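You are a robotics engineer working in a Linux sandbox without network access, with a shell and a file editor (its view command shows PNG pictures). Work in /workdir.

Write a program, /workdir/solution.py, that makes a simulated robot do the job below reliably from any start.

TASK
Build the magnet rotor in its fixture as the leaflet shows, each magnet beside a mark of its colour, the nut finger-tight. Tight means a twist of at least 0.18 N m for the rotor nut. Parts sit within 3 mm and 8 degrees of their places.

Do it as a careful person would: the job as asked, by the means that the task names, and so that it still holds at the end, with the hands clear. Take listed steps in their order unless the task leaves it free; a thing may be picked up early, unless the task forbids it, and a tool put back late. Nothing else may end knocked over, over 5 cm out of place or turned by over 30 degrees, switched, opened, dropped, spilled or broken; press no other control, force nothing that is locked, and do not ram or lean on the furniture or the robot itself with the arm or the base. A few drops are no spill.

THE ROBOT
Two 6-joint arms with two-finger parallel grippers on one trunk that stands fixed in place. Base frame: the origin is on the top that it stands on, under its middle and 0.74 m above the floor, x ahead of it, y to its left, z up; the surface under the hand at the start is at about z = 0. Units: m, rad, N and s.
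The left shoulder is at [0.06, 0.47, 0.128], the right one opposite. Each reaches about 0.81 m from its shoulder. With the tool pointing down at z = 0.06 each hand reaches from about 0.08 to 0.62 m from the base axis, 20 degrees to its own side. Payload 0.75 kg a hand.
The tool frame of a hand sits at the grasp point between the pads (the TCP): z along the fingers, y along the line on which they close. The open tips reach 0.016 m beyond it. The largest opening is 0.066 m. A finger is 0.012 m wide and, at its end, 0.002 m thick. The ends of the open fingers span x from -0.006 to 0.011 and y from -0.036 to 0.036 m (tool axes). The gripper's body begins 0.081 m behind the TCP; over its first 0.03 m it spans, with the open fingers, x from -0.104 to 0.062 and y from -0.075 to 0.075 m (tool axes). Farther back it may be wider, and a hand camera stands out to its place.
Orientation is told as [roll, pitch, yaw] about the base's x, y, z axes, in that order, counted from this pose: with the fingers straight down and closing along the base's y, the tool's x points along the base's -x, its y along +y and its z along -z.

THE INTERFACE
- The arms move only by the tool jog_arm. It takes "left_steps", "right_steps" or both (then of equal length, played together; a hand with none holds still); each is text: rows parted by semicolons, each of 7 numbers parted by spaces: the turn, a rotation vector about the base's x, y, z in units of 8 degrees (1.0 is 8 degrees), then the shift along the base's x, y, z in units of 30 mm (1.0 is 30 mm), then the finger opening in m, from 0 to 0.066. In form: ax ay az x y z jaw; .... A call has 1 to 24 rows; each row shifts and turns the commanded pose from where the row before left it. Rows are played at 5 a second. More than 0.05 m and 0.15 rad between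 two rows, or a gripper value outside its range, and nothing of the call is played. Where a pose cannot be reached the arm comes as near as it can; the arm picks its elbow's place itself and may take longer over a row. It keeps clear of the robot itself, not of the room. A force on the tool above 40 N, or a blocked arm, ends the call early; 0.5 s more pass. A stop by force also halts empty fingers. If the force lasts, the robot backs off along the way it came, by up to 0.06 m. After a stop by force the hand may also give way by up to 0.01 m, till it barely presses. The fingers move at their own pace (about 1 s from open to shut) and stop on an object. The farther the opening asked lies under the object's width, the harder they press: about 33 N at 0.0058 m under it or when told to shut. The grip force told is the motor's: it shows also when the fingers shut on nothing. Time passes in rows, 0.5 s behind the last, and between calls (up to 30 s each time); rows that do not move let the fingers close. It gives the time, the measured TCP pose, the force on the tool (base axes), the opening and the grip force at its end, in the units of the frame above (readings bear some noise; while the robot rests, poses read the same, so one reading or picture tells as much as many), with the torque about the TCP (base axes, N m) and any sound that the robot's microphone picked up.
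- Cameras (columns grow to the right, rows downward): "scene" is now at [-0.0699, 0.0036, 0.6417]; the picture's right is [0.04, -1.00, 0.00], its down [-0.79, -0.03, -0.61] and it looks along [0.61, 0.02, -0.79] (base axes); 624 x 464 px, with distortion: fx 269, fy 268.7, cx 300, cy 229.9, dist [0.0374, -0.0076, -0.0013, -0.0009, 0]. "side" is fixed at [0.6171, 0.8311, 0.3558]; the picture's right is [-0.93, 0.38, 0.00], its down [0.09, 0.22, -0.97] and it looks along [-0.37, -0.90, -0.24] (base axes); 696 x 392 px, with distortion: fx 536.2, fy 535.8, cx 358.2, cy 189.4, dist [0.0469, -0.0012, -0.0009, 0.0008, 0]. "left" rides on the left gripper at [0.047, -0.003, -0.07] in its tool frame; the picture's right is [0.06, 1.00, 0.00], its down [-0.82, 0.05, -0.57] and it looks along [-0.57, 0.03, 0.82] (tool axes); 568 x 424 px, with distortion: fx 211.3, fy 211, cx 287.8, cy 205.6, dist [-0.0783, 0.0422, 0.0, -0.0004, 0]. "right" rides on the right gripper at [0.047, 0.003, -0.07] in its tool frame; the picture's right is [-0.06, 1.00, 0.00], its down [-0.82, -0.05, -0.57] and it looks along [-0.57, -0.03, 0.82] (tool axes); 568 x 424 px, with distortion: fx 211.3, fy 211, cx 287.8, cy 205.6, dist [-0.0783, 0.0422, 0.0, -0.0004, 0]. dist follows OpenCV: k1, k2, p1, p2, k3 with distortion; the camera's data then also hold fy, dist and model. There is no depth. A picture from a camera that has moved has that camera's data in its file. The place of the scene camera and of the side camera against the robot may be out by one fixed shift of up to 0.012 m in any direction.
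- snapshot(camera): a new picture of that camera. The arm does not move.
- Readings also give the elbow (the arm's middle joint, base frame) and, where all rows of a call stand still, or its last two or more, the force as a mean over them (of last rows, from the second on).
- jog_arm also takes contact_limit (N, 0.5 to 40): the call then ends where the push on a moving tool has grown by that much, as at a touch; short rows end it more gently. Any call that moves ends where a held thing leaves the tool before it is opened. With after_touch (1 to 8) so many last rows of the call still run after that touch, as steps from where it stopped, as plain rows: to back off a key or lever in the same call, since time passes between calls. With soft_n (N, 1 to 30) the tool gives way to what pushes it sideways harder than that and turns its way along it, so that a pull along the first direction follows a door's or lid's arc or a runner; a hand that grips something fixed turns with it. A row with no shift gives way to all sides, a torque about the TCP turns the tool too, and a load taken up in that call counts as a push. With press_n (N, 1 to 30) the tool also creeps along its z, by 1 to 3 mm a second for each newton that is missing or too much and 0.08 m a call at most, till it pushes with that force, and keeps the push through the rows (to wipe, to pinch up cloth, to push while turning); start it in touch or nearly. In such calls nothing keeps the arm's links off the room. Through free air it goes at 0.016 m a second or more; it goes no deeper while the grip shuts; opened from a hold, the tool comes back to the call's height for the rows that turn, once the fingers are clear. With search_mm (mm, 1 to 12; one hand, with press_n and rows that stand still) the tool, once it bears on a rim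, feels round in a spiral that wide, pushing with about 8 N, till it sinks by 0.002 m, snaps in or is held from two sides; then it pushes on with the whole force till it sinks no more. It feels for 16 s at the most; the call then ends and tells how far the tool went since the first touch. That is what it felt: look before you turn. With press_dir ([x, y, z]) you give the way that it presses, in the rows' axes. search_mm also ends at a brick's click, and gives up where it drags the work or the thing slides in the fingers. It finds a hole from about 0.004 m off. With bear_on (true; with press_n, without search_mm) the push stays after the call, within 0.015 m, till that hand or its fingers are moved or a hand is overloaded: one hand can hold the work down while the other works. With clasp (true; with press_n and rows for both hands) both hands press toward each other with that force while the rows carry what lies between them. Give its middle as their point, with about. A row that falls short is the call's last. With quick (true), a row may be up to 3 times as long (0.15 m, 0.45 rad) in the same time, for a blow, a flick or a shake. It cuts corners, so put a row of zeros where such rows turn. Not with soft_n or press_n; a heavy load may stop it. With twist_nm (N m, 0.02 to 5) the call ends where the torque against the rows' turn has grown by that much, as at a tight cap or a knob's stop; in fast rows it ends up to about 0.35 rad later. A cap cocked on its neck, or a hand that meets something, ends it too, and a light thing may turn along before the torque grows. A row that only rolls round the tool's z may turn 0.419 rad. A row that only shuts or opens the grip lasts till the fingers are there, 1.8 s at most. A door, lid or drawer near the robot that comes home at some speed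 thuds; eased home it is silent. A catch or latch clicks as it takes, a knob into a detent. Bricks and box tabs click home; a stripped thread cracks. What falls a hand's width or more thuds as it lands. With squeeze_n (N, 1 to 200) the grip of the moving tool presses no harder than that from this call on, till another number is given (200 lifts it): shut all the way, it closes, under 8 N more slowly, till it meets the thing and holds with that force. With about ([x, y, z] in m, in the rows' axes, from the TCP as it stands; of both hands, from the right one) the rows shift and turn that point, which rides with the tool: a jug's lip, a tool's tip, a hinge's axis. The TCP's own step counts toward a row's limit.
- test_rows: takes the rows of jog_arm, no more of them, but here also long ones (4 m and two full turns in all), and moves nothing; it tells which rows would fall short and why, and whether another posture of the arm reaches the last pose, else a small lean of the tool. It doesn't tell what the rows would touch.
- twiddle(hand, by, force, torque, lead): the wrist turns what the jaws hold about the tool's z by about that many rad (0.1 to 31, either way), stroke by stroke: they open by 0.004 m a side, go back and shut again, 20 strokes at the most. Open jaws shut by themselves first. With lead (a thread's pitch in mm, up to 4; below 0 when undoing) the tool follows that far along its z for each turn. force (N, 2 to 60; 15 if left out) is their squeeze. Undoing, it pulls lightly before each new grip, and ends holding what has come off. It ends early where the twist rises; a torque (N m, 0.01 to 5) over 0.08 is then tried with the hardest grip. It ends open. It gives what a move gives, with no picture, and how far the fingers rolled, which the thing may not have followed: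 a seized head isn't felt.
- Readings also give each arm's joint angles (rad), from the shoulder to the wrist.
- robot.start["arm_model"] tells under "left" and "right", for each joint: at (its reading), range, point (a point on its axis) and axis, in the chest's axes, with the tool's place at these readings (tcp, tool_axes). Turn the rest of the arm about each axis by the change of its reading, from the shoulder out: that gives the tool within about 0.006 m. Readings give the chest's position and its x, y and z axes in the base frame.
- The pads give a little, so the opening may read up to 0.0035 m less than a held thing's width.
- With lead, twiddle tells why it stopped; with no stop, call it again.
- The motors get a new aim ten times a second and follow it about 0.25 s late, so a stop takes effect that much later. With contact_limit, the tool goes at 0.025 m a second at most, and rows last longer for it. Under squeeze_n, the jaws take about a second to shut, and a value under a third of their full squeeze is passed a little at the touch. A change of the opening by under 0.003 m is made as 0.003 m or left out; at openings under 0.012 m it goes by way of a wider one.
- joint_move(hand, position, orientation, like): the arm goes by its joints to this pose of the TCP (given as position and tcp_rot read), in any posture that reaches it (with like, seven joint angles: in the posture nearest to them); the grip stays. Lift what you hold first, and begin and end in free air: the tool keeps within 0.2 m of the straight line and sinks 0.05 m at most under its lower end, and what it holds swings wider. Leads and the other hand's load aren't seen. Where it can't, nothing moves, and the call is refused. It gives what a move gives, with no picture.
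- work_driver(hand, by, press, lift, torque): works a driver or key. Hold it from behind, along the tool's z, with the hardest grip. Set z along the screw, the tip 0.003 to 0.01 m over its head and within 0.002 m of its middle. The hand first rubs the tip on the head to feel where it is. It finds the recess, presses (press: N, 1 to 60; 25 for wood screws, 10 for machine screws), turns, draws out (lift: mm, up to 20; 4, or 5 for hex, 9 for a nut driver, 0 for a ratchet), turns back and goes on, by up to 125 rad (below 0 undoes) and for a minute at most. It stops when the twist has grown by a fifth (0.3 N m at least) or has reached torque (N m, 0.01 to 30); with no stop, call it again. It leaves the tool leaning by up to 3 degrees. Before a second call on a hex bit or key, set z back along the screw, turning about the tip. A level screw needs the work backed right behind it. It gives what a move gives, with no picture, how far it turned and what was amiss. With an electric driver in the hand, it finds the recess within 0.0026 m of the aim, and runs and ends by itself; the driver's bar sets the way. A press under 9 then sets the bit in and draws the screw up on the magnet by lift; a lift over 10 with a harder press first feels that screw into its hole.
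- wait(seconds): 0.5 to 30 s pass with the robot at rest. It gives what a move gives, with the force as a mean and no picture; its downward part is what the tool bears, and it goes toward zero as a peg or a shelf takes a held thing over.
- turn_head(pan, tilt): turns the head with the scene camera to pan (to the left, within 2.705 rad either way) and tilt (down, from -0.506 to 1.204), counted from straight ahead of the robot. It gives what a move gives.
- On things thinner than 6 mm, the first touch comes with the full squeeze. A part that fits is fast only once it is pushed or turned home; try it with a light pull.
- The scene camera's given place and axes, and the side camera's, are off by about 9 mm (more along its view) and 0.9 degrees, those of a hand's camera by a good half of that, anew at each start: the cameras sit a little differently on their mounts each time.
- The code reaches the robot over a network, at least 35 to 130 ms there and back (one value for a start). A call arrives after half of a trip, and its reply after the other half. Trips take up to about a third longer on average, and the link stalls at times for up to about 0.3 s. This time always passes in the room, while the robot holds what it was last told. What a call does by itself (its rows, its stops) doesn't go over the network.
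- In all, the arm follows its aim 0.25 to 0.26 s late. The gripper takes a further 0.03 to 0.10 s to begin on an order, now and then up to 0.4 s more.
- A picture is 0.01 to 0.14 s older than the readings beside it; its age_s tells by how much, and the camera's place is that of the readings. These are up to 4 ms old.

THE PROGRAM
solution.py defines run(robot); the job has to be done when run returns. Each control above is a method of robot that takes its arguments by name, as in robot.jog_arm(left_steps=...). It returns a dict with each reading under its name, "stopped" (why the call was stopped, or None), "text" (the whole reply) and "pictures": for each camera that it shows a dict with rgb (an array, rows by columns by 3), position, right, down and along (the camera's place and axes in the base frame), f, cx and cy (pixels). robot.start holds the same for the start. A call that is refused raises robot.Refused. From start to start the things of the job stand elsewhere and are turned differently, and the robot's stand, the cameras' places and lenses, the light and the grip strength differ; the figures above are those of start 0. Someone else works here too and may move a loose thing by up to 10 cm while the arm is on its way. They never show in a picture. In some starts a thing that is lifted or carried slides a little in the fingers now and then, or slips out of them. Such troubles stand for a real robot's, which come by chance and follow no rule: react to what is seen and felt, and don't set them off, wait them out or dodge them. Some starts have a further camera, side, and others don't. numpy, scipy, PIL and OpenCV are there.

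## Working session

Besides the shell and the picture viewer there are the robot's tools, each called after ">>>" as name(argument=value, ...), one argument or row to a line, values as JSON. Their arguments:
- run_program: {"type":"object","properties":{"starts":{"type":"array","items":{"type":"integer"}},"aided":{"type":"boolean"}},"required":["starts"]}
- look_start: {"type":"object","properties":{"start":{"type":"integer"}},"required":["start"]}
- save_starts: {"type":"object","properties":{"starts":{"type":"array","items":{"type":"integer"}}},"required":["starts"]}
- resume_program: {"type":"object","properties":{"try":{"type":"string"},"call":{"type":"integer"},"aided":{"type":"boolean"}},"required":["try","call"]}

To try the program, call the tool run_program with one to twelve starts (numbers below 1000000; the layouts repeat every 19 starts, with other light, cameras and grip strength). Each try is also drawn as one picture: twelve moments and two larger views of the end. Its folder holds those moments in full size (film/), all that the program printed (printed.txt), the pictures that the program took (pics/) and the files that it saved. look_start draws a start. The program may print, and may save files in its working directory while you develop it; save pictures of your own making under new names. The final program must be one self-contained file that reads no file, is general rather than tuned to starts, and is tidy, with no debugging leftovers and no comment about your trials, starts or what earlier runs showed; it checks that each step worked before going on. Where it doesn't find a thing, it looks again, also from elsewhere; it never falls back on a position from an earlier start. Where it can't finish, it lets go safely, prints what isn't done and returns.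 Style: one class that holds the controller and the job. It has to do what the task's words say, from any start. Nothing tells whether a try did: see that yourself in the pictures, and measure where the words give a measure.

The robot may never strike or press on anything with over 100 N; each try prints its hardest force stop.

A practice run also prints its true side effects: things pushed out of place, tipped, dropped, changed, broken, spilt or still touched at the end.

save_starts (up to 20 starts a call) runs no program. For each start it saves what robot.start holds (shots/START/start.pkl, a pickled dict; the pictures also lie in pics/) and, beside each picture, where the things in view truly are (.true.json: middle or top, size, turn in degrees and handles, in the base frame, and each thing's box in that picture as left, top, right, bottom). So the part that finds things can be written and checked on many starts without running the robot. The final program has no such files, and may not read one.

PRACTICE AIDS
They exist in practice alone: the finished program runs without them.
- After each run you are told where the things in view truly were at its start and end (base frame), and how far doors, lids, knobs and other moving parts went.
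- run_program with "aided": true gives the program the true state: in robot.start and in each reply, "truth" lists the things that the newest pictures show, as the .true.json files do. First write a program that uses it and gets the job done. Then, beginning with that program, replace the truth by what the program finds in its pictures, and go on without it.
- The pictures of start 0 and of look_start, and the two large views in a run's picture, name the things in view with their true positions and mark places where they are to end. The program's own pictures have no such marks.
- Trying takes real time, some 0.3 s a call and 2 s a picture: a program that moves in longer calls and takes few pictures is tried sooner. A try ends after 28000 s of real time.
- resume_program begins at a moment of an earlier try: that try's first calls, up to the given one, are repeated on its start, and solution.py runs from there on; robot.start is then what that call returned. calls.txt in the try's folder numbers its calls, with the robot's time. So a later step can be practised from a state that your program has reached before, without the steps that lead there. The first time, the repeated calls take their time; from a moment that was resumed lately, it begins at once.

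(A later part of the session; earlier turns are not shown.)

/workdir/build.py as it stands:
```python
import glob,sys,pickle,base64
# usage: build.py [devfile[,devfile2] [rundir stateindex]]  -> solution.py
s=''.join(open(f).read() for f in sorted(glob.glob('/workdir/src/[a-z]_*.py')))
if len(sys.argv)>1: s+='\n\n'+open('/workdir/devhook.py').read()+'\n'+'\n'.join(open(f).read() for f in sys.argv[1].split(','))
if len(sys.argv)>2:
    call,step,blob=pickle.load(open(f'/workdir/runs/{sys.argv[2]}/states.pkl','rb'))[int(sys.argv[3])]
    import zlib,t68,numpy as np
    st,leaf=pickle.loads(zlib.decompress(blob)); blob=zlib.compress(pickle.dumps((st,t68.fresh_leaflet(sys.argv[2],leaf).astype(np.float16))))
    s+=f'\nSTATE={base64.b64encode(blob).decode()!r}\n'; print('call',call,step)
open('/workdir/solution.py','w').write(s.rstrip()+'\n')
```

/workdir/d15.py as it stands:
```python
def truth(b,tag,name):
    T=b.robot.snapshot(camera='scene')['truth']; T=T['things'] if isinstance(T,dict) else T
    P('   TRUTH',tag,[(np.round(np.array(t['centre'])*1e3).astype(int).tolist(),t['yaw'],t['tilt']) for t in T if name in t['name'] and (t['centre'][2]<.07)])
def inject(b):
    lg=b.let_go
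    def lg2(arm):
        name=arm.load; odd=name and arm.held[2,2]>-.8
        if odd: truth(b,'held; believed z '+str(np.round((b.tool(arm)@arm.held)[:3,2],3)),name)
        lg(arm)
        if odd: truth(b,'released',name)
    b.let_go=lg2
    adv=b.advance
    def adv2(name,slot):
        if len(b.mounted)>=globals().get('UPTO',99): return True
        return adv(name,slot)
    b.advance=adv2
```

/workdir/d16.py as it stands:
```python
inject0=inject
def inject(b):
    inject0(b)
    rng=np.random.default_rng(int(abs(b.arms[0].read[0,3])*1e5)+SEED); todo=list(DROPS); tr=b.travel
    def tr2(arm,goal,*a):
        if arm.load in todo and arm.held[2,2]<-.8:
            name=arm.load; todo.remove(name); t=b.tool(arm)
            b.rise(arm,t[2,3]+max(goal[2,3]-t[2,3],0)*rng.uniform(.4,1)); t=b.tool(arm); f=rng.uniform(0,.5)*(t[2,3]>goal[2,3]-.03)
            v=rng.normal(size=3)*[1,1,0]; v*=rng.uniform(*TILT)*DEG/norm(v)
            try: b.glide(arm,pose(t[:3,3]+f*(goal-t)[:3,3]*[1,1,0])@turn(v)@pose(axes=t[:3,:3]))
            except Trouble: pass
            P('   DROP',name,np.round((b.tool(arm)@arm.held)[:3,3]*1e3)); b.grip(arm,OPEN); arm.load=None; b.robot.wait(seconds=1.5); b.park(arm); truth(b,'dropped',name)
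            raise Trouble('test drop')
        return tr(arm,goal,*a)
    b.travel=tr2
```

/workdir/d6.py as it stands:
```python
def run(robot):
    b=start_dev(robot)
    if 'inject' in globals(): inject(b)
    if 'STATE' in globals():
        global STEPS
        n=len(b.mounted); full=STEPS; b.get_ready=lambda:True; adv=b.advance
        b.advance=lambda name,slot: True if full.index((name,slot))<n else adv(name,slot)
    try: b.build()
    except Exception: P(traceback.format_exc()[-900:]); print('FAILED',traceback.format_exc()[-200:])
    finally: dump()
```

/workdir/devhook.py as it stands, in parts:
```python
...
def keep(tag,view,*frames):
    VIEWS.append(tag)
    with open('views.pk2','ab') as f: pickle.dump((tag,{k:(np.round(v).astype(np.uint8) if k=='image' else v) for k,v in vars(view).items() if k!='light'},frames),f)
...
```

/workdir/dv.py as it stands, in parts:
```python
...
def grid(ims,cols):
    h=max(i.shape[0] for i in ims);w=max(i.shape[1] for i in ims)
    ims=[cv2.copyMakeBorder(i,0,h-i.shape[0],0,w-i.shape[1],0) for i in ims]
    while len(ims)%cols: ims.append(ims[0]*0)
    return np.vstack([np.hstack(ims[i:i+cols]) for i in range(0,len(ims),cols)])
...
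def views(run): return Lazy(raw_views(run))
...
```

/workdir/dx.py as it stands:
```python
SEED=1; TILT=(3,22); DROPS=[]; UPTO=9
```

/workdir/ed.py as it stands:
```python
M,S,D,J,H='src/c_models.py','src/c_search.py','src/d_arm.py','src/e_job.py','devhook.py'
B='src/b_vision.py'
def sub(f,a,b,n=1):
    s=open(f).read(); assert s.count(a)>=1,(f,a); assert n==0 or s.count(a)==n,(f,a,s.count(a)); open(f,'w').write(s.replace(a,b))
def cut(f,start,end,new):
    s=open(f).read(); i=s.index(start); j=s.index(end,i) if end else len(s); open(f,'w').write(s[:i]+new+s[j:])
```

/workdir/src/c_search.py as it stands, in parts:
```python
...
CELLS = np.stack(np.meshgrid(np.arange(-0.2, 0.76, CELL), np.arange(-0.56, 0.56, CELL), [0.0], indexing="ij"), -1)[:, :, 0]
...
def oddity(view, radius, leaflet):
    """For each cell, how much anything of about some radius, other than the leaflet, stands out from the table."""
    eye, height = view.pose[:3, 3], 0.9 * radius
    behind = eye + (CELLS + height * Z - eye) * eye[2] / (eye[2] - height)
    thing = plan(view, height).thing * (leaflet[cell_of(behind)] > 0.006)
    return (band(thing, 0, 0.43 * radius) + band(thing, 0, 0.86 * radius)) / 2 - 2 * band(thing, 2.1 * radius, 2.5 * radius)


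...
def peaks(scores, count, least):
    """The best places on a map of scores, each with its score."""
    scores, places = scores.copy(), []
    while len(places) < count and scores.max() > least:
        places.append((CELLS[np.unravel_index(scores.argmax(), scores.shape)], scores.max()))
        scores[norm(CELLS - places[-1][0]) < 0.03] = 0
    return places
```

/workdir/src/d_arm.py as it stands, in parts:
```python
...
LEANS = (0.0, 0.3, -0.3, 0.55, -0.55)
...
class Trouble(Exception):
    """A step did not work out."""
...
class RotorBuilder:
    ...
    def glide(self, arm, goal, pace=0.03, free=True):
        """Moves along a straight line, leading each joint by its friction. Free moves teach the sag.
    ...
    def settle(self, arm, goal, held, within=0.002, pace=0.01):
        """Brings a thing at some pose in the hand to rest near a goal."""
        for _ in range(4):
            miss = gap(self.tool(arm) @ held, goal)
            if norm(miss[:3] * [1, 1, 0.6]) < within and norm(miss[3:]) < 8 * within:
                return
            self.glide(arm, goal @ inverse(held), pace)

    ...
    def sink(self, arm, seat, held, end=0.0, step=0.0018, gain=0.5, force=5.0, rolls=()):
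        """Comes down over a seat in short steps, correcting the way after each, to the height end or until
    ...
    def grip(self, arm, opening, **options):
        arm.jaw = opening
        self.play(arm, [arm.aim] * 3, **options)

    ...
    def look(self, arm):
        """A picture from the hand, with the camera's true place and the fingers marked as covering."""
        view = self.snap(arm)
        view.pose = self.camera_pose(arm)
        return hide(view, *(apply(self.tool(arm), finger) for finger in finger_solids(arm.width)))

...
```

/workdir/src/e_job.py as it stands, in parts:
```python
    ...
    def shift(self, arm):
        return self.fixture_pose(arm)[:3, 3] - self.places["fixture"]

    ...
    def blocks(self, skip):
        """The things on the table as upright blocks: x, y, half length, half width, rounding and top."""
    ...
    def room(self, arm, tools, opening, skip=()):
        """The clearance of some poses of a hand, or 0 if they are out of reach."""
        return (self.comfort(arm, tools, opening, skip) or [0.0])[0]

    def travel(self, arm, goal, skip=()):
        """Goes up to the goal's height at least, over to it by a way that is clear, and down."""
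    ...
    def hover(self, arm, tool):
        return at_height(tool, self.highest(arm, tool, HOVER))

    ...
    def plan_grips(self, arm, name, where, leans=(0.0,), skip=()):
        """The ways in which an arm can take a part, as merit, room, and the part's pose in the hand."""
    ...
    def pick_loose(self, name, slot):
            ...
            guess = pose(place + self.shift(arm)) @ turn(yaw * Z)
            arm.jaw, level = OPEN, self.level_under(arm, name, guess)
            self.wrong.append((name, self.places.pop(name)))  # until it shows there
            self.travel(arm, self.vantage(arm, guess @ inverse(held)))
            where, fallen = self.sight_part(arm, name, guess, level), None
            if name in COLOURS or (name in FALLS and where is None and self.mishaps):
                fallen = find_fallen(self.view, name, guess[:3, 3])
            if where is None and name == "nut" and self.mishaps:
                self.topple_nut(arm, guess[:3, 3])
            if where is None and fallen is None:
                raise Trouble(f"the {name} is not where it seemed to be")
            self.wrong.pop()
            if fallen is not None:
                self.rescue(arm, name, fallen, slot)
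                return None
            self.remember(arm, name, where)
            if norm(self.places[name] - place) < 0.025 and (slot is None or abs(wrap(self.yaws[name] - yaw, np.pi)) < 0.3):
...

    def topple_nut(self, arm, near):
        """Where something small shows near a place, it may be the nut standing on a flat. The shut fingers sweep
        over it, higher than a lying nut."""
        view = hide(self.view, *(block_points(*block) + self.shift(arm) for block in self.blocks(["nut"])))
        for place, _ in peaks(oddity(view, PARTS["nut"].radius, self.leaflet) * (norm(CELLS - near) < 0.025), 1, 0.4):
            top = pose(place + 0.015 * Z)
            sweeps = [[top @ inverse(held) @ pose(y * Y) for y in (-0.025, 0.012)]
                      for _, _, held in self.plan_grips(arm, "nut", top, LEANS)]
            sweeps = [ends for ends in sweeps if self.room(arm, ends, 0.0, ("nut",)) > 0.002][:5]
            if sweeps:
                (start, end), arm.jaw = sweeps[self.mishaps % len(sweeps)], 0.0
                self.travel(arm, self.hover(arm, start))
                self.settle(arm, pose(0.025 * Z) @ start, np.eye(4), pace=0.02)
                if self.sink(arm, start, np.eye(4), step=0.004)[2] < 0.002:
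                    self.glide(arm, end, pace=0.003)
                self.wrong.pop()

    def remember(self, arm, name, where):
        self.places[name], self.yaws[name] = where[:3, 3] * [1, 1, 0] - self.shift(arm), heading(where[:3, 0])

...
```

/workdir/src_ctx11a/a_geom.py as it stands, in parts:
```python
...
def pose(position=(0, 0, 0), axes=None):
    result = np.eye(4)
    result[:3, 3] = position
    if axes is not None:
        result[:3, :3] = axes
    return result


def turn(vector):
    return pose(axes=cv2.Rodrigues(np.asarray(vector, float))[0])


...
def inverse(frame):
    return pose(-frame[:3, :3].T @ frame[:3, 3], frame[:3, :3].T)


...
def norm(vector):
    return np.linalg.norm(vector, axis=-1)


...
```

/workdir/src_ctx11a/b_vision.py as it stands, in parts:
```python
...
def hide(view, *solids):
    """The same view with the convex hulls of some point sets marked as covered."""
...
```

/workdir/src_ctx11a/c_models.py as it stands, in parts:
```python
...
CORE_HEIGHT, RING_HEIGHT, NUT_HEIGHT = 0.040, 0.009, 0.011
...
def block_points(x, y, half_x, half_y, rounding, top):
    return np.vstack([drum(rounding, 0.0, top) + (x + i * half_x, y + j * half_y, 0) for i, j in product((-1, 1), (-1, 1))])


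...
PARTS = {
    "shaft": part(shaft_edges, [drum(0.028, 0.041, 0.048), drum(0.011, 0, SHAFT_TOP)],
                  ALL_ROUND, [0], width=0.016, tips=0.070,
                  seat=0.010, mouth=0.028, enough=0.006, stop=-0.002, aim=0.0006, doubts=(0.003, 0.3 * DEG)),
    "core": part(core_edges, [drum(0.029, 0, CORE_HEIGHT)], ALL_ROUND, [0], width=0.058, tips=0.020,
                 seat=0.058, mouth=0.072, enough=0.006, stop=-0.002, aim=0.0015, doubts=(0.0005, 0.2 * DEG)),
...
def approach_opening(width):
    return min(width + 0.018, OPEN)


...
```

```bash
cd /workdir && grep -nE '^=====|^-----|DROP|TRUTH d|!!!!!' runs/060_start130/log.txt | grep -A6 "DROP nut" | cut -c1-200; grep -nE '^=====|^-----|DROP|TRUTH d|!!!!!' runs/054_start122/log.txt | grep -A6 "DROP nut" | cut -c1-200;  echo "SEED=1; TILT=(3,22); DROPS=[]; UPTO=10" > dx.py; python build.py d6.py,d15.py,d16.py,dx.py 054_start122 37
```

```text
446:   DROP nut [ 267. -211.   66.]
447:   TRUTH dropped [([247, -213, 12], -10.0, 90)]
448:!!!!! test drop ['fp2', 'advance', 'fetch', 'g', 'put_down', 'tr2']
449:===== nut None [27]
453:!!!!! the nut is not where it seemed to be ['fp2', 'advance', 'fetch', 'pick_loose']
454:===== nut None [28]
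458:!!!!! the nut is not where it seemed to be ['fp2', 'advance', 'fetch', 'pick_loose']
650:   DROP nut [ 348. -112.   72.]
651:   TRUTH dropped [([347, -26, 12], -40.0, 90)]
652:!!!!! test drop ['fp2', 'advance', 'fetch', 'g', 'put_down', 'tr2']
653:===== nut None [37]
658:!!!!! the nut is not where it seemed to be ['fp2', 'advance', 'fetch', 'pick_loose']
659:===== nut None [38]
663:!!!!! the nut is not where it seemed to be ['fp2', 'advance', 'fetch', 'pick_loose']
call 1793 ('nut', None)
```

>>> resume_program(
  try="054_start122",
  call=1793,
  aided=true,
)

```text
start 122: the program ran to its end; ended at 3341 s after 242 calls; force stops 0; side effects: none; picture: runs/063_start122/film.png
truly, at the start (base frame, m): collared shaft middle [0.439, 0.186, 0.06], turned 159.0 degrees; rotor core middle [0.516, 0.294, 0.02], turned -58.0 degrees; red magnet middle [0.299, -0.116, 0.026], turned -90.0 degrees; blue magnet middle [0.351, -0.116, 0.026], turned -90.0 degrees; red magnet middle [0.299, -0.16, 0.026], turned -90.0 degrees; blue magnet middle [0.351, -0.16, 0.026], turned -90.0 degrees; red magnet middle [0.299, -0.204, 0.026], turned -90.0 degrees; blue magnet middle [0.351, -0.204, 0.026], turned -90.0 degrees; balance ring middle [0.141, 0.152, 0.005], turned 32.0 degrees; rotor nut middle [0.416, -0.176, 0.006], turned -136.0 degrees; leaflet middle [0.657, -0.004, 0.133], turned -76.0 degrees
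truly, at the end (base frame, m): collared shaft middle [0.36, 0.05, 0.07], turned -90.0 degrees; rotor core middle [0.36, 0.05, 0.078], turned -90.0 degrees; red magnet middle [0.371, 0.068, 0.078], turned -120.0 degrees; blue magnet middle [0.35, 0.031, 0.078], turned 60.0 degrees; red magnet middle [0.339, 0.05, 0.078], turned 180.0 degrees; blue magnet middle [0.381, 0.049, 0.078], turned -180.0 degrees; red magnet middle [0.37, 0.032, 0.078], turned -59.0 degrees; blue magnet middle [0.349, 0.068, 0.078], turned -60.0 degrees; balance ring middle [0.36, 0.05, 0.103], turned 35.0 degrees; rotor nut middle [0.317, -0.018, 0.012], turned -17.0 degrees
Trouble: the nut is not where it seemed to be
Trouble: the nut is not where it seemed to be
Trouble: the nut is not where it seemed to be
Trouble: the nut is not where it seemed to be
Trouble: the nut is not where it seemed to be
Trouble: the nut is not where it seemed to be
Trouble: the nut is not where it seemed to be
Trouble: the nut is not where it seemed to be
Trouble: the nut is not where it seemed to be
Trouble: the nut is not where it seemed to be
Trouble: the nut is not where it seemed to be
Trouble: the nut is not where it seemed to be
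Trouble: the nut is not where it seemed to be
Trouble: the nut is not where it seemed to be
Trouble: the nut is not where it seemed to be
Trouble: the nut is not where it seemed to be
Not done: fitting the nut.
```

```bash
cd /workdir; cut -c1-200 runs/063_start122/log.txt | head -60
```

```text
===== nut None [0]
2880 survey fixture[368  48] tray[ 334 -158] stand[358 220] nut[356 -20]
2880 plan_pick nut right direct=False lean 32
2892 travel miss [-1.3 -2.5  5.3]
2892 sight #0 r nut_edges q0.44 NONE [324.    8.8  -8.5] [ -2.5  -0.1 -17.2]
2909 sink None (0.4,-0.2,24.7|-0) (0.5,0.6,21.6|2) (1.1,2.1,19.2|4) (1.6,2.2,17.7|5) (0.8,0.9,14.3|5) (-0.1,-0.1,9.6|4) (-0.6,-0.4,5.2|5) (-0.6,-0.5,1.9|5) (-0.6,-0.3,-1.5|4) F4 e1.77
!!!!! the nut is not where it seemed to be ['fp2', 'advance', 'fetch', 'pick_loose']
===== nut None [1]
2929 survey fixture[368  48] tray[ 334 -158] stand[358 220] nut[326 -10]
2929 plan_pick nut right direct=False lean 17
2940 sight #1 r nut_edges q0.50 NONE [313.5   6.8 -24.1] [ -4.1   0.5 -17.2]
!!!!! the nut is not where it seemed to be ['fp2', 'advance', 'fetch', 'pick_loose']
===== nut None [2]
2955 survey fixture[368  48] tray[ 334 -158] stand[358 220] nut[494  58]
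2955 plan_pick nut left direct=False lean 32
2966 sight #2 l nut_edges q0.26 NONE [551.9  42.4   6.9] [  0.    0.5 -17.2]
!!!!! the nut is not where it seemed to be ['fp2', 'advance', 'fetch', 'pick_loose']
===== nut None [3]
2978 survey fixture[368  48] tray[ 334 -158] stand[358 220] nut[426 104]
2978 plan_pick nut left direct=False lean 32
2990 sight #3 l nut_edges q0.41 NONE [395.8  92.  -10. ] [  2.2   1.4 -17.3]
!!!!! the nut is not where it seemed to be ['fp2', 'advance', 'fetch', 'pick_loose']
===== nut None [4]
3002 survey fixture[368  48] tray[ 334 -158] stand[358 220] nut[308 110]
3002 plan_pick nut left direct=False lean 32
3012 sight #4 l nut_edges q0.47 NONE [319.4  91.4  -4.2] [  0.1   6.1 -17.2]
!!!!! the nut is not where it seemed to be ['fp2', 'advance', 'fetch', 'pick_loose']
===== nut None [5]
3025 survey fixture[368  48] tray[ 334 -158] stand[358 220] nut[-58 308]
3025 plan_pick nut left direct=True lean 0
3037 sight #5 l nut_edges q0.15 NONE [-68.7 302.1  -2.7] [  0.   -0.3 -17.2]
!!!!! the nut is not where it seemed to be ['fp2', 'advance', 'fetch', 'pick_loose']
===== nut None [6]
3052 survey fixture[368  48] tray[ 334 -158] stand[358 220] nut[310 182]
3052 plan_pick nut left direct=True lean 0
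3064 sight #6 l nut_edges q0.41 NONE [324.3 192.4 -20.5] [ -3.4   0.2 -17.2]
!!!!! the nut is not where it seemed to be ['fp2', 'advance', 'fetch', 'pick_loose']
===== nut None [7]
3081 survey fixture[368  48] tray[ 334 -158] stand[358 220] nut[ 270 -220]
3081 plan_pick nut right direct=False lean 0
3091 sight #7 r nut_edges q0.46 NONE [ 297.7 -196.     8.3] [  3.2  -0.1 -17.2]
!!!!! the nut is not where it seemed to be ['fp2', 'advance', 'fetch', 'pick_loose']
===== nut None [8]
3100 survey fixture[368  48] tray[ 334 -158] stand[358 220] nut[268 -92]
3100 plan_pick nut right direct=False lean 0
3110 sight #8 r nut_edges q0.47 NONE [ 295.6 -109.1    7.6] [  0.2   0.2 -17.2]
!!!!! the nut is not where it seemed to be ['fp2', 'advance', 'fetch', 'pick_loose']
===== nut None [9]
3135 survey fixture[368  48] tray[ 334 -158] stand[358 220] nut[350 282]
3135 plan_pick nut left direct=True lean 0
3145 sight #9 l nut_edges q0.35 NONE [344.2 231.6   7.5] [ -1.2  -0.4 -17.2]
!!!!! the nut is not where it seemed to be ['fp2', 'advance', 'fetch', 'pick_loose']
===== nut None [10]
3170 survey fixture[368  48] tray[ 334 -158] stand[358 220] nut[406 204]
3170 plan_pick nut left direct=True lean 0
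3182 sight #10 l nut_edges q0.36 NONE [391.  195.9   6.1] [ -0.2  -0.  -17.2]
!!!!! the nut is not where it seemed to be ['fp2', 'advance', 'fetch', 'pick_loose']
===== nut None [11]
3212 survey fixture[368  48] tray[ 334 -158] stand[358 220] nut[306 212]
3212 plan_pick nut left direct=True lean 0
```

View /workdir/runs/063_start122/film.png

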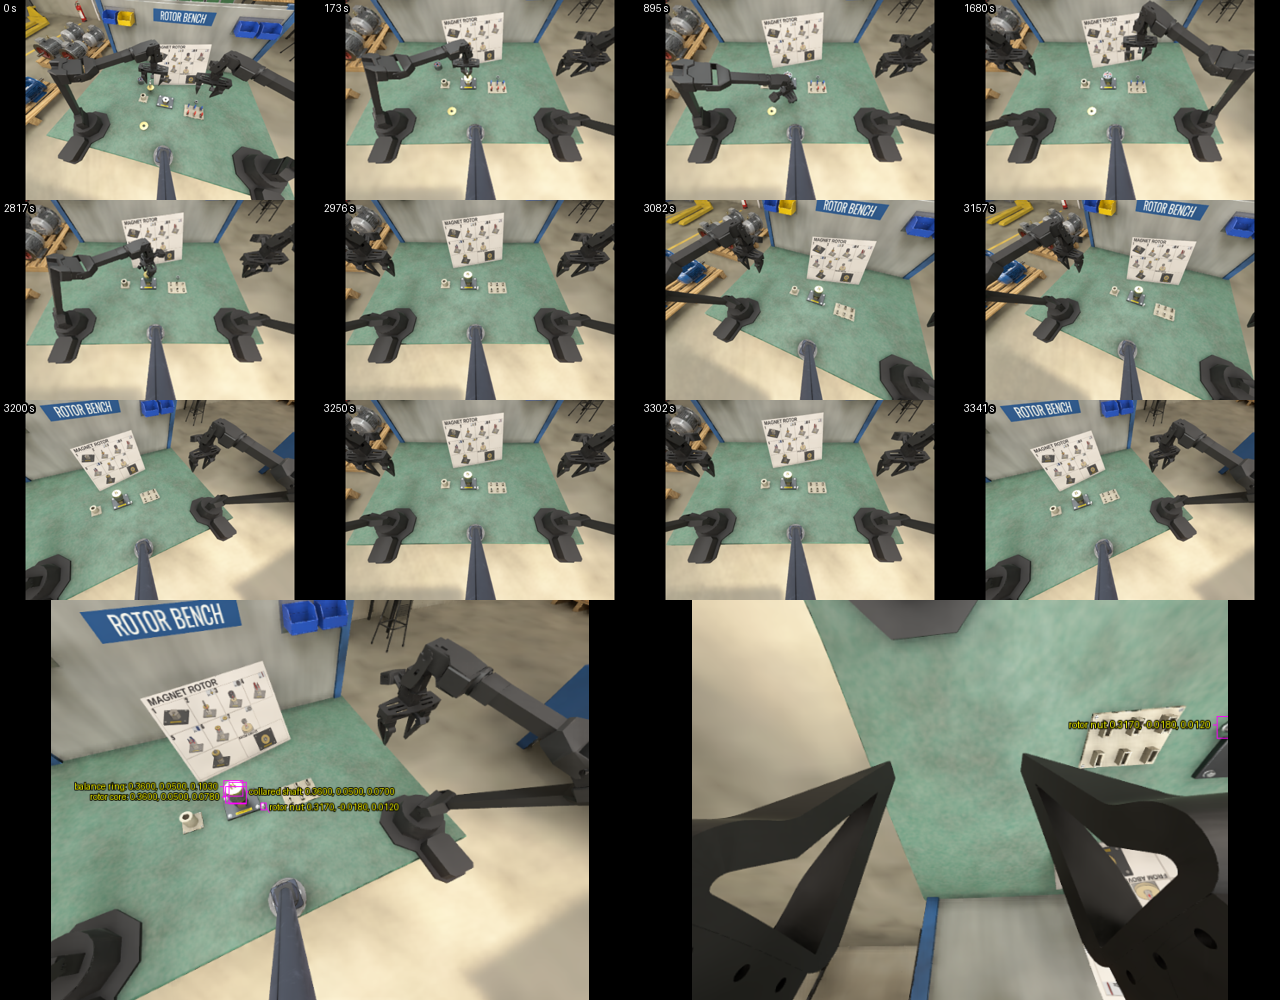

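```bash
cd /workdir && grep -c sink runs/063_start122/log.txt; grep -n "def grip_pose" -A14 src/c_models.py; grep -n "def approach_opening" -A12 src/c_models.py;  grep -n "^PARTS" -B22 -A26 src/c_models.py; grep -n "def hand_points" -A16 src/c_models.py; cat src/a_geom.py
```

```text
1
479:def grip_pose(item, yaw, lean):
480-    """The tool's pose on a part, with the middle of the finger ends near the part's axis."""
481-    return tool_pose((item.tips + 0.005 * abs(np.sin(lean))) * Z, yaw, lean) @ pose([-0.002, 0, -TIPS])
470:def approach_opening(width):
471-    return min(width + 0.018, OPEN)
472-
473-
474-def release_opening(width):
475-    """Beside a magnet in the core there is little room for the fingers."""
476-    return min(width + (0.006 if width < 0.01 else 0.018), OPEN)
477-
478-
479-def grip_pose(item, yaw, lean):
480-    """The tool's pose on a part, with the middle of the finger ends near the part's axis."""
481-    return tool_pose((item.tips + 0.005 * abs(np.sin(lean))) * Z, yaw, lean) @ pose([-0.002, 0, -TIPS])
337-
338-
339-def hand_points(opening):
340-    """Points on the outside of a hand, in the tool's frame."""
341-    fingers = [(15.7, -2, 9, 2), (5, -7, 11, 6), (-5, -12, 13, 11), (-28, -17, 17, 17), (-50, -22, 22, 22)]
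342-    body = [(-62, -30, 30, 80), (-62, 30, 68, 28), (-78, -110, -30, 34), (-111, -110, 68, 45), (-170, -55, 55, 50)]
343-    return np.vstack([slab(x0 * MM, x1 * MM, opening / 2 + out * MM, z * MM) for z, x0, x1, out in fingers]
344-                     + [slab(x0 * MM, x1 * MM, half * MM, z * MM) for z, x0, x1, half in body])
345-
346-
347-def part(edges, solids, grips, turns, **sizes):
348-    """grips: the hand's yaws on it. turns: its yaws that fit the rotor. tips: where the finger ends hold it.
349-    seat: height of its foot in the rotor. mouth, enough, stop: how far over the seat it starts to fit, may be
350-    let go, and is let go at the latest. aim: how closely it must meet the mouth. doubts: how well a picture tells
351-    its height and tilt."""
352-    return SimpleNamespace(edges=edges, solids=solids, height=max(solid[:, 2].max() for solid in solids),
353-                           radius=max(norm(solid[:, :2]).max() for solid in solids),
354-                           grips=np.array(grips) * DEG, turns=np.array(turns) * DEG, **sizes)
355-
356-
357-COLOURS = ("red", "blue")
358-ALL_ROUND = range(-160, 181, 20)
359:PARTS = {
360-    "shaft": part(shaft_edges, [drum(0.028, 0.041, 0.048), drum(0.011, 0, SHAFT_TOP)],
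361-                  ALL_ROUND, [0], width=0.016, tips=0.070,
362-                  seat=0.010, mouth=0.028, enough=0.006, stop=-0.002, aim=0.0006, doubts=(0.003, 0.3 * DEG)),
363-    "core": part(core_edges, [drum(0.029, 0, CORE_HEIGHT)], ALL_ROUND, [0], width=0.058, tips=0.020,
364-                 seat=0.058, mouth=0.072, enough=0.006, stop=-0.002, aim=0.0015, doubts=(0.0005, 0.2 * DEG)),
365-    "ring": part(ring_edges, [drum(0.028, 0, RING_HEIGHT)], ALL_ROUND, ALL_ROUND, width=0.056, tips=0.002,
366-                 seat=0.098, mouth=0.032, enough=0.008, stop=-0.002, aim=0.0015, doubts=(0.003, 1.5 * DEG)),
367-    "nut": part(nut_edges, [drum(0.014, 0, NUT_HEIGHT)], range(-165, 181, 15), ALL_ROUND, width=0.024, tips=0.002,
368-                seat=0.107, mouth=0.023, enough=0.015, stop=0.008, aim=0.001, doubts=(0.005, 4 * DEG)),
369-    **{colour: part(partial(magnet_edges, colour=colour),
370-                    [np.array(list(product((-0.5, 0.5), (-0.5, 0.5), (0, 1)))) * MAGNET], [0, 180], [0, 180],
371-                    width=0.005, tips=0.031, seat=0.058, mouth=0.040, enough=0.0285, stop=0.024,
372-                    aim=0.0006, doubts=(0.01, 4 * DEG)) for colour in COLOURS},
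373-}
374-HOME = 0.0052  # how far over its seat a picture may put a part that is home
375-TIGHT = 0.28  # N m as read, which includes the wrist's own friction
376-KEY_PLAY = 5 * DEG  # to either side, as the wrist reads it
377-STEPS = ([("shaft", None), ("core", None)] + [(slot_colour(slot), slot) for slot in (1, 3, 5, 0, 2, 4)]
378-         + [("ring", None), ("nut", None)])
379-
380-
381-def toppled(tilt, roll, height, middle):
382-    """How a part may lie: with its top toward +x, and a point of its axis at some height over the origin."""
383-    return pose(height * Z) @ turn(tilt * DEG * Y) @ turn(roll * DEG * Z) @ pose(-middle * Z)
384-
385-
339:def hand_points(opening):
340-    """Points on the outside of a hand, in the tool's frame."""
341-    fingers = [(15.7, -2, 9, 2), (5, -7, 11, 6), (-5, -12, 13, 11), (-28, -17, 17, 17), (-50, -22, 22, 22)]
342-    body = [(-62, -30, 30, 80), (-62, 30, 68, 28), (-78, -110, -30, 34), (-111, -110, 68, 45), (-170, -55, 55, 50)]
343-    return np.vstack([slab(x0 * MM, x1 * MM, opening / 2 + out * MM, z * MM) for z, x0, x1, out in fingers]
344-                     + [slab(x0 * MM, x1 * MM, half * MM, z * MM) for z, x0, x1, half in body])
345-
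346-
347-def part(edges, solids, grips, turns, **sizes):
348-    """grips: the hand's yaws on it. turns: its yaws that fit the rotor. tips: where the finger ends hold it.
349-    seat: height of its foot in the rotor. mouth, enough, stop: how far over the seat it starts to fit, may be
350-    let go, and is let go at the latest. aim: how closely it must meet the mouth. doubts: how well a picture tells
351-    its height and tilt."""
352-    return SimpleNamespace(edges=edges, solids=solids, height=max(solid[:, 2].max() for solid in solids),
353-                           radius=max(norm(solid[:, :2]).max() for solid in solids),
354-                           grips=np.array(grips) * DEG, turns=np.array(turns) * DEG, **sizes)
355-
"""Builds the magnet rotor: shaft, core, red magnets, blue magnets, balance ring, nut."""
from functools import partial
from itertools import combinations, product
from types import SimpleNamespace

import cv2
import numpy as np
from scipy.ndimage import maximum_filter1d
from scipy.spatial.transform import Rotation

MM, DEG = 1e-3, np.pi / 180
X, Y, Z = np.eye(3)
DOWN = np.diag([-1.0, 1.0, -1.0])


# ---------------------------------------------------------------- poses (4 x 4 matrices)

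def pose(position=(0, 0, 0), axes=None):
    result = np.eye(4)
    result[:3, 3] = position
    if axes is not None:
        result[:3, :3] = axes
    return result


def turn(vector):
    return pose(axes=cv2.Rodrigues(np.asarray(vector, float))[0])


def twist(six):
    return pose(six[:3]) @ turn(six[3:])


def inverse(frame):
    return pose(-frame[:3, :3].T @ frame[:3, 3], frame[:3, :3].T)


def apply(frame, points):
    return np.asarray(points, float) @ frame[:3, :3].T + frame[:3, 3]


def gap(start, end):
    """Shift and rotation vector, in the outer axes, that take one pose to another."""
    return np.r_[end[:3, 3] - start[:3, 3], Rotation.from_matrix(end[:3, :3] @ start[:3, :3].T).as_rotvec()]


def norm(vector):
    return np.linalg.norm(vector, axis=-1)


def wrap(angle, period=2 * np.pi):
    return (angle + period / 2) % period - period / 2


def heading(vector):
    return np.arctan2(vector[1], vector[0])


def bearing(angle):
    return np.array([np.cos(angle), np.sin(angle), 0.0])


def swing(start, end):
    """The least rotation that takes one direction to another."""
    axis = np.cross(start, end)
    return turn(axis / (norm(axis) + 1e-12) * np.arctan2(norm(axis), np.dot(start, end)))


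def upright(frame):
    return pose(frame[:3, 3], swing(frame[:3, 2], Z)[:3, :3] @ frame[:3, :3])


def at_height(frame, height):
    return pose((height - frame[2, 3]) * Z) @ frame


def tool_pose(position, yaw, lean=0.0):
    """Fingers down with the camera behind; a lean tips the fingers forward, along the yaw."""
    return pose(position) @ turn(yaw * Z) @ turn(-lean * Y) @ pose(axes=DOWN)
```

```bash
cd /workdir && python - <<'E'
from ed import *
cut(J,"    def topple_nut(self, arm, near):","    def remember(",'''    def tip_nut(self, arm, near):
        """Something small near a place may be the nut standing on a flat. The fingers take it, tell by its width
        which way it faces, tip it past its balance and draw back."""
        item = PARTS["nut"]
        view = hide(self.view, *(block_points(*block) + self.shift(arm) for block in self.blocks(["nut"])))
        for place, _ in peaks(oddity(view, item.radius, self.leaflet) * (norm(CELLS - near) < 0.025), 1, 0.4):
            where, middle = pose(place + 0.005 * Z), pose(place + item.width / 2 * Z)
            grips = [held for _, room, held in self.plan_grips(arm, "nut", where, LEANS) if room > 0.002][:5]
            if not grips:
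                return
            held, arm.jaw = grips[self.mishaps % len(grips)], approach_opening(item.width)
            self.travel(arm, self.hover(arm, where @ inverse(held)))
            self.settle(arm, pose(0.03 * Z) @ where, held, pace=0.02)
            if self.sink(arm, where, held, step=0.004)[2] < 0.004:
                self.grip(arm, 0.0)
            tool = self.tool(arm)
            axis = np.cross(tool[:3, 1], Z) if arm.width < 1.5 * NUT_HEIGHT else tool[:3, 1]
            for height, angle in product((0.007, 0.03), (0.7, -0.7)):
                tipped = pose(height * Z) @ middle @ turn(angle * axis) @ inverse(middle) @ tool
                clear = [tipped, tipped @ pose(-0.04 * Z)]
                if 0.008 < arm.width < 0.032 and self.room(arm, clear, arm.width + 0.008, ("nut",)) > 0.002:
                    self.wrong.pop()
                    self.glide(arm, pose(height * Z) @ tool, pace=0.003)
                    self.glide(arm, tipped, pace=0.003)
                    self.grip(arm, arm.width + 0.008)
                    self.glide(arm, clear[1], pace=0.005)
                    raise Trouble("the nut stood on a flat")

''')
sub(J,"self.topple_nut(","self.tip_nut(")
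E
python lint.py; python build.py d6.py,d15.py,d16.py,dx.py 054_start122 37
```

```text
unused local smooth in slide
unused local corners in oblong
unused local flat in fixture_edges
unused local end in magnet_height
unused local corners in finger_solids
unused local ys in slab
unused local pivot in nudge
unused local sight in calibrate_camera
unused local aside in travel
unused local middle in plan_spot
unused local radius in plan_spot
unused local users in plan_spot
unused local held in topple_nut
unused local T0 in instrument
unused local depth in instrument
unused globals ['UPTO', 'magnet_edges', 'run']
unknown attrs set() unused {'build', '__init__'}
call 1793 ('nut', None)
```

>>> resume_program(
  try="054_start122",
  call=1793,
  aided=true,
)

```text
start 122: the program ran to its end; ended at 3414 s after 283 calls; force stops 0; side effects: none; picture: runs/064_start122/film.png
truly, at the start (base frame, m): collared shaft middle [0.439, 0.186, 0.06], turned 159.0 degrees; rotor core middle [0.516, 0.294, 0.02], turned -58.0 degrees; red magnet middle [0.299, -0.116, 0.026], turned -90.0 degrees; blue magnet middle [0.351, -0.116, 0.026], turned -90.0 degrees; red magnet middle [0.299, -0.16, 0.026], turned -90.0 degrees; blue magnet middle [0.351, -0.16, 0.026], turned -90.0 degrees; red magnet middle [0.299, -0.204, 0.026], turned -90.0 degrees; blue magnet middle [0.351, -0.204, 0.026], turned -90.0 degrees; balance ring middle [0.141, 0.152, 0.005], turned 32.0 degrees; rotor nut middle [0.416, -0.176, 0.006], turned -136.0 degrees; leaflet middle [0.657, -0.004, 0.133], turned -76.0 degrees
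truly, at the end (base frame, m): collared shaft middle [0.36, 0.05, 0.07], turned -90.0 degrees; rotor core middle [0.36, 0.05, 0.078], turned -90.0 degrees; balance ring middle [0.36, 0.05, 0.103], turned 35.0 degrees; rotor nut middle [0.394, -0.075, 0.012], turned -31.0 degrees
Trouble: the nut stood on a flat
Trouble: the nut stood on a flat
Trouble: the right arm was stopped: stopped in row 6 (right hand): the held thing left the tool; the commanded pose is now the measured one
Trouble: the nut is no longer where it was
Trouble: the nut is not where it seemed to be
Trouble: the nut is not where it seemed to be
Trouble: the nut is not where it seemed to be
Trouble: the nut is not where it seemed to be
Trouble: the nut is not where it seemed to be
Trouble: the nut is not where it seemed to be
Trouble: the nut is not where it seemed to be
Trouble: the nut is not where it seemed to be
Trouble: the nut is not where it seemed to be
Trouble: the nut is not where it seemed to be
Trouble: the nut is not where it seemed to be
Trouble: the nut is not where it seemed to be
Not done: fitting the nut.
```

```bash
cd /workdir && cut -c1-220 runs/064_start122/log.txt | head -44; grep -n "" runs/064_start122/calls.txt | sed -n '1794,1880p' | awk '{printf "%s %s %s; ", $1,$2,$4}'; cat > t76.py <<'E'
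from dv import *
import sys
V=views(sys.argv[1]); ims=[]
for i in range(min(len(V),int(sys.argv[2]))):
    t,v,fr=V[i]; im=np.ascontiguousarray(v.image[...,::-1].clip(0,255).astype(np.uint8)); cv2.putText(im,f'{i} {t}',(5,20),0,.6,(0,255,255),2); ims.append(im)
cv2.imwrite('v/a.png',grid(ims,3))
E
python t76.py 064_start122 6
```

```text
===== nut None [0]
2880 survey fixture[368  48] tray[ 334 -158] stand[358 220] nut[356 -20]
2880 plan_pick nut right direct=False lean 32
2892 travel miss [-1.7 -2.2  4.8]
2892 sight #0 r nut_edges q0.44 NONE [324.1   7.7  -6.5] [ -1.8  -0.3 -17.2]
2913 sink None (-0.6,-1.4,28.8|0) (0.1,-0.5,25.6|-1) (0.0,-0.2,22.3|3) (1.1,0.9,20.2|3) (2.4,2.2,18.7|4) (0.4,0.1,13.0|3) (0.6,0.2,9.6|4) (-0.3,-0.9,6.0|5) (-0.0,-1.0,2.7|4) (0.4,-0.1,-0.9|3) F4 e1.48
!!!!! the nut stood on a flat ['fp2', 'advance', 'fetch', 'pick_loose', 'tip_nut']
===== nut None [1]
2936 survey fixture[368  48] tray[ 334 -158] stand[358 220] nut[346 -36]
2936 plan_pick nut right direct=False lean 32
2948 sight #1 r nut_edges q0.57 [-28.6  28.5   3.1] [5.  3.7 1.4]
2948 plan_pick nut right direct=False lean 17
2955 sight #2 r nut_edges q0.45 NONE [326.7   3.5 -14.9] [-0.2 -1.1  1.5]
2972 sink None (-1.1,-0.7,31.2|3) (-0.5,-0.9,27.9|6) (-0.4,0.0,23.5|4) (-0.3,-0.1,19.6|5) (-0.8,-0.2,16.0|4) (-0.5,0.1,12.5|4) (-1.2,-0.8,8.1|4) (-1.1,-0.7,3.8|3) (-0.6,-0.4,-0.1|4) F4 e1.68
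!!!!! the nut stood on a flat ['fp2', 'advance', 'fetch', 'pick_loose', 'tip_nut']
===== nut None [2]
2995 survey fixture[368  48] tray[ 334 -158] stand[358 220] nut[340 -34]
2995 plan_pick nut right direct=False lean 32
3004 sight #3 r nut_edges q0.69 [ 1.2 -3.2  1.3] [-0.5 -0.3 -0. ]
3004 plan_pick nut right direct=False lean 17
3015 sight #4 r nut_edges q0.71 [ 3.1  1.7 -1.6] [-0.5  0.4  0. ]
3017 sight #5 r nut_edges q0.79 [ 0.4  0.1 -0.1] [ 0.8 -0.4 -0. ]
3021 sink None (-0.3,-0.8,14.2|2) (1.3,0.7,10.2|2) (1.8,1.3,10.2|3) (2.2,2.2,8.8|4) (1.6,1.0,6.4|3) F5 e1.54
3026 sink None (1.6,1.0,6.4|3) (1.0,0.2,4.8|4) (0.4,1.2,3.5|5) (0.5,1.0,2.4|5) (0.2,0.8,0.6|4) (0.1,0.6,-0.5|5) F5 e1.56
3030 held #6 nut q0.83 w23.0 [-0.1 -0.4 -1. ] [-0.3 -0.4  0. ]
   TEXT 3033.1 stopped in row 6 (right hand): the held thing left the tool; the commanded pose is now the measured one
!!!!! the right arm was stopped: stopped in row 6 (right hand): the held thing left the tool; the commanded pose is now the measured one ['fp2', 'advance', 'fetch', 'g', 'put_down', 'tr2', 'g', 'travel', 'rise', 'glide',
===== nut None [3]
3050 survey fixture[368  48] tray[ 334 -158] stand[358 220] nut[400 -76]
3050 plan_pick nut right direct=False lean 0
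3061 sight #7 r nut_edges q0.56 [ 6.3 -2.3 -6.9] [-3.2 -0.9  0. ]
3061 plan_pick nut right direct=False lean 0
3069 sight #8 r nut_edges q0.46 NONE [403.2 -73.   -3.6] [-5.   1.5 24.4]
!!!!! the nut is no longer where it was ['fp2', 'advance', 'fetch', 'pick_loose']
===== nut None [4]
3082 survey fixture[368  48] tray[ 334 -158] stand[358 220] nut[402 -76]
3082 plan_pick nut right direct=False lean 0
3093 sight #9 r nut_edges q0.50 NONE [399.9 -71.  -17.1] [-1.3  0.4 24.5]
3110 sink None (0.1,-1.5,31.0|0) (0.1,-1.3,28.2|3) (0.9,-0.5,26.1|4) (1.7,0.1,22.4|4) (1.2,-0.5,18.6|5) (0.5,-1.3,14.4|4) (0.5,-1.2,9.6|4) (0.1,0.2,5.5|4) (0.6,0.6,3.4|5) (-0.5,-0.3,-1.0|4) F5 e1.21
!!!!! the nut is not where it seemed to be ['fp2', 'advance', 'fetch', 'pick_loose']
===== nut None [5]
3129 survey fixture[368  48] tray[ 334 -158] stand[358 220] nut[494  56]
3129 plan_pick nut left direct=False lean 17
3140 sight #10 l nut_edges q0.41 NONE [560.3  79.3  -4. ] [ 1.1  2.9 24.5]
1794:1794 2880.0 turn_head; 1795:1795 2880.2 snapshot; 1796:1796 2887.8 jog_arm; 1797:1797 2889.9 jog_arm; 1798:1798 2891.9 jog_arm; 1799:1799 2892.0 snapshot; 1800:1800 2899.0 jog_arm; 1801:1801 2900.4 jog_arm; 1802:1802 2902.7 jog_arm; 1803:1803 2903.9 jog_arm; 1804:1804 2904.9 jog_arm; 1805:1805 2906.0 jog_arm; 1806:1806 2907.0 jog_arm; 1807:1807 2908.0 jog_arm; 1808:1808 2909.1 jog_arm; 1809:1809 2910.1 jog_arm; 1810:1810 2911.1 jog_arm; 1811:1811 2912.2 jog_arm; 1812:1812 2913.2 jog_arm; 1813:1813 2915.0 jog_arm; 1814:1814 2916.5 jog_arm; 1815:1815 2918.5 jog_arm; 1816:1816 2919.9 jog_arm; 1817:1817 2922.4 jog_arm; 1818:1818 2925.7 jog_arm; 1819:1819 2927.0 jog_arm; 1820:1820 2931.5 jog_arm; 1821:1821 2933.3 jog_arm; 1822:1822 2934.9 jog_arm; 1823:1823 2936.1 turn_head; 1824:1824 2936.2 snapshot; 1825:1825 2943.8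 jog_arm; 1826:1826 2945.6 jog_arm; 1827:1827 2947.6 jog_arm; 1828:1828 2947.7 snapshot; 1829:1829 2955.1 jog_arm; 1830:1830 2955.3 snapshot; 1831:1831 2960.9 jog_arm; 1832:1832 2963.2 jog_arm; 1833:1833 2964.2 jog_arm; 1834:1834 2965.3 jog_arm; 1835:1835 2966.3 jog_arm; 1836:1836 2967.4 jog_arm; 1837:1837 2968.4 jog_arm; 1838:1838 2969.4 jog_arm; 1839:1839 2970.5 jog_arm; 1840:1840 2971.5 jog_arm; 1841:1841 2973.3 jog_arm; 1842:1842 2974.8 jog_arm; 1843:1843 2976.8 jog_arm; 1844:1844 2978.4 jog_arm; 1845:1845 2981.1 jog_arm; 1846:1846 2985.6 jog_arm; 1847:1847 2990.1 jog_arm; 1848:1848 2992.1 jog_arm; 1849:1849 2993.6 jog_arm; 1850:1850 2994.7 turn_head; 1851:1851 2994.8 snapshot; 1852:1852 3000.4 jog_arm; 1853:1853 3002.4 jog_arm; 1854:1854 3004.3 jog_arm; 1855:1855 3004.4 snapshot; 1856:1856 3011.2 jog_arm; 1857:1857 3013.7 jog_arm; 1858:1858 3014.9 jog_arm; 1859:1859 3015.1 snapshot; 1860:1860 3016.8 jog_arm; 1861:1861 3016.9 snapshot; 1862:1862 3018.1 jog_arm; 1863:1863 3019.1 jog_arm; 1864:1864 3020.2 jog_arm; 1865:1865 3021.2 jog_arm; 1866:1866 3022.2 jog_arm; 1867:1867 3023.3 jog_arm; 1868:1868 3024.3 jog_arm; 1869:1869 3025.3 jog_arm; 1870:1870 3026.4 jog_arm; 1871:1871 3028.0 jog_arm; 1872:1872 3030.0 jog_arm; 1873:1873 3030.2 snapshot; 1874:1874 3033.1 jog_arm; 1875:1875 3034.2 jog_arm; 1876:1876 3035.6 jog_arm; 1877:1877 3037.0 jog_arm; 1878:1878 3039.1 jog_arm; 1879:1879 3040.7 jog_arm; 1880:1880 3041.6 joint_move; 
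```

View /workdir/v/a.png

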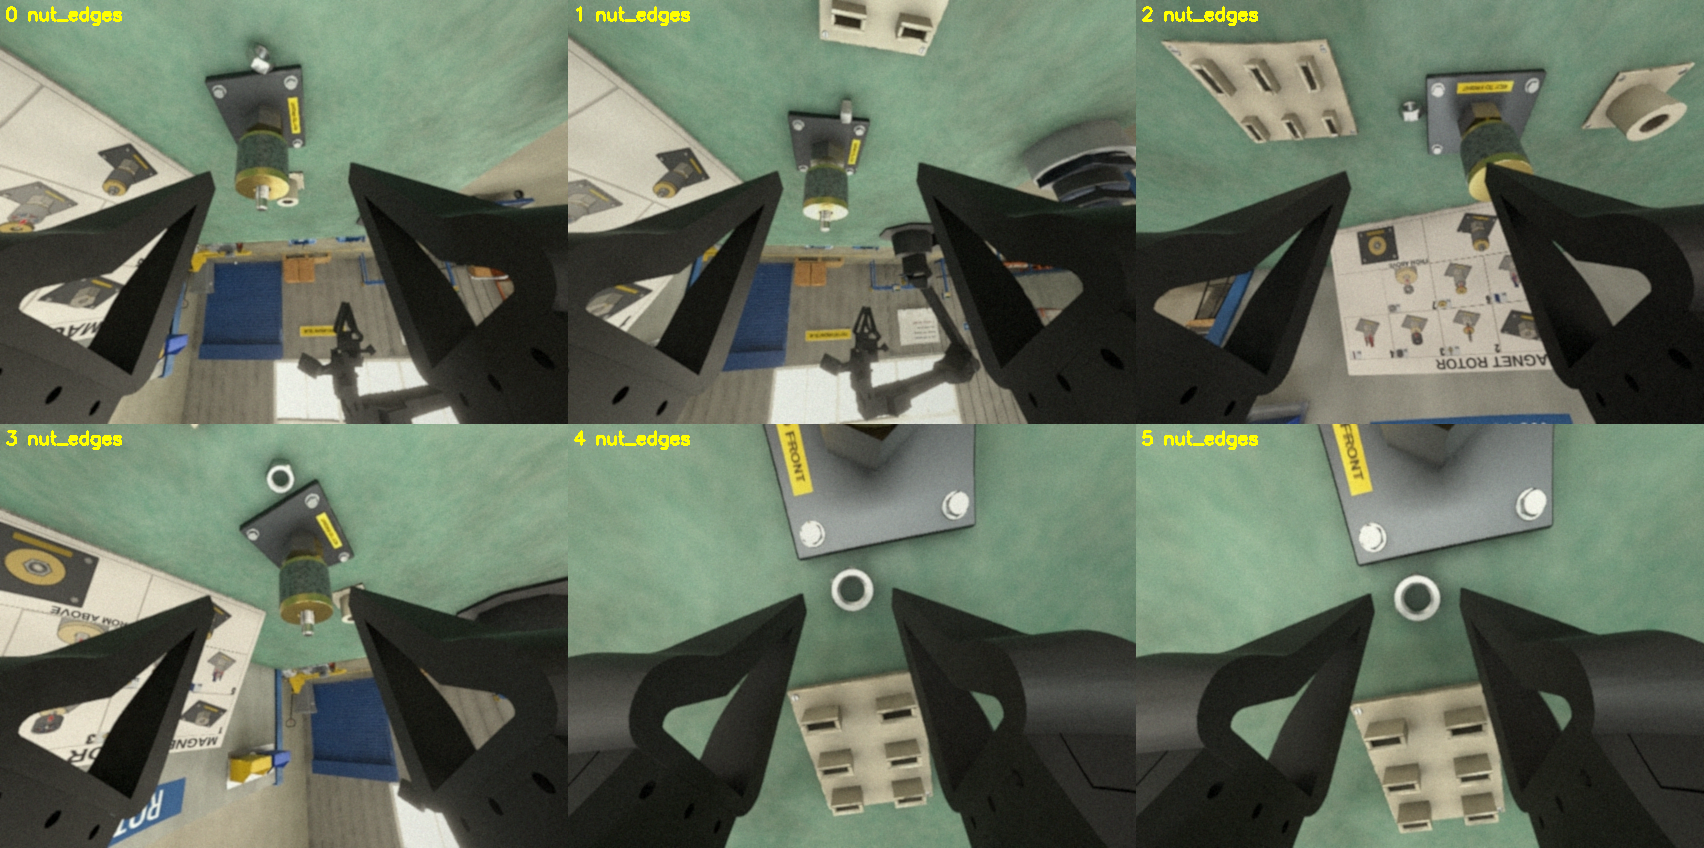

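```bash
cd /workdir && python - <<'E'
from ed import *
cut(J,"            tool = self.tool(arm)\n            axis = np.cross(tool[:3, 1], Z)","    def remember(",'''            if not 0.008 < arm.width < 0.032:
                return
            self.wrong.pop()
            tool, opening = self.tool(arm), arm.width + 0.008
            axis = np.cross(tool[:3, 1], Z) if arm.width < 1.5 * NUT_HEIGHT else tool[:3, 1]
            for height, yaw, angle in product((0.007, 0.03), (0.0, 0.7, -0.7, 1.4, -1.4), (0.75, -0.75)):
                way = [pose(height * Z) @ middle @ turn(share * yaw * Z) @ turn(share * angle * axis) @ inverse(middle) @ tool
                       for share in (0.0, 0.5, 1.0)]
                back = way[-1] @ pose(-0.04 * Z)
                if self.room(arm, [back] + way, opening, ("nut",)) > 0.002:
                    for frame in way:
                        self.glide(arm, frame, pace=0.003)
                    self.grip(arm, opening)
                    self.glide(arm, back, pace=0.005)
                    break
            raise Trouble("the nut stood on a flat")

''')
E
cat > d17.py <<'E'
inject1=inject
def inject(b):
    inject1(b)
    tn=b.tip_nut
    def tn2(arm,near):
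        gr,gl=b.grip,b.glide
        def gr2(arm,o,**k):
            if o: truth(b,f'tipped w{arm.width*1e3:.1f} tool z {np.round(b.tool(arm)[:3,2],2)} y {np.round(b.tool(arm)[:3,1],2)} at {np.round(b.tool(arm)[:3,3]*1e3)}','nut')
            gr(arm,o,**k); v=b.look(arm); keep('tip',v,b.tool(arm)); truth(b,f'grip {o:.3f} w{arm.width*1e3:.1f} tool z {np.round(b.tool(arm)[:3,2],2)} y {np.round(b.tool(arm)[:3,1],2)} at {np.round(b.tool(arm)[:3,3]*1e3)}','nut')
        b.grip=gr2
        try: tn(arm,near)
        finally:
            b.grip=gr
            if arm.jaw<.06: truth(b,'after','nut')
    b.tip_nut=tn2
E
python build.py d6.py,d15.py,d16.py,d17.py,dx.py 054_start122 37
```

```text
call 1793 ('nut', None)
```

>>> resume_program(
  try="054_start122",
  call=1793,
  aided=true,
)

```text
start 122: the program ran to its end; ended at 3314 s after 265 calls; force stops 0; side effects: none; picture: runs/065_start122/film.png
truly, at the start (base frame, m): collared shaft middle [0.439, 0.186, 0.06], turned 159.0 degrees; rotor core middle [0.516, 0.294, 0.02], turned -58.0 degrees; red magnet middle [0.299, -0.116, 0.026], turned -90.0 degrees; blue magnet middle [0.351, -0.116, 0.026], turned -90.0 degrees; red magnet middle [0.299, -0.16, 0.026], turned -90.0 degrees; blue magnet middle [0.351, -0.16, 0.026], turned -90.0 degrees; red magnet middle [0.299, -0.204, 0.026], turned -90.0 degrees; blue magnet middle [0.351, -0.204, 0.026], turned -90.0 degrees; balance ring middle [0.141, 0.152, 0.005], turned 32.0 degrees; rotor nut middle [0.416, -0.176, 0.006], turned -136.0 degrees; leaflet middle [0.657, -0.004, 0.133], turned -76.0 degrees
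truly, at the end (base frame, m): collared shaft middle [0.36, 0.05, 0.07], turned -89.0 degrees; rotor core middle [0.36, 0.05, 0.078], turned -89.0 degrees; balance ring middle [0.36, 0.05, 0.103], turned 36.0 degrees; rotor nut middle [0.36, 0.05, 0.113], turned -142.0 degrees
Trouble: the nut stood on a flat
The rotor is built and its nut is tight.
```

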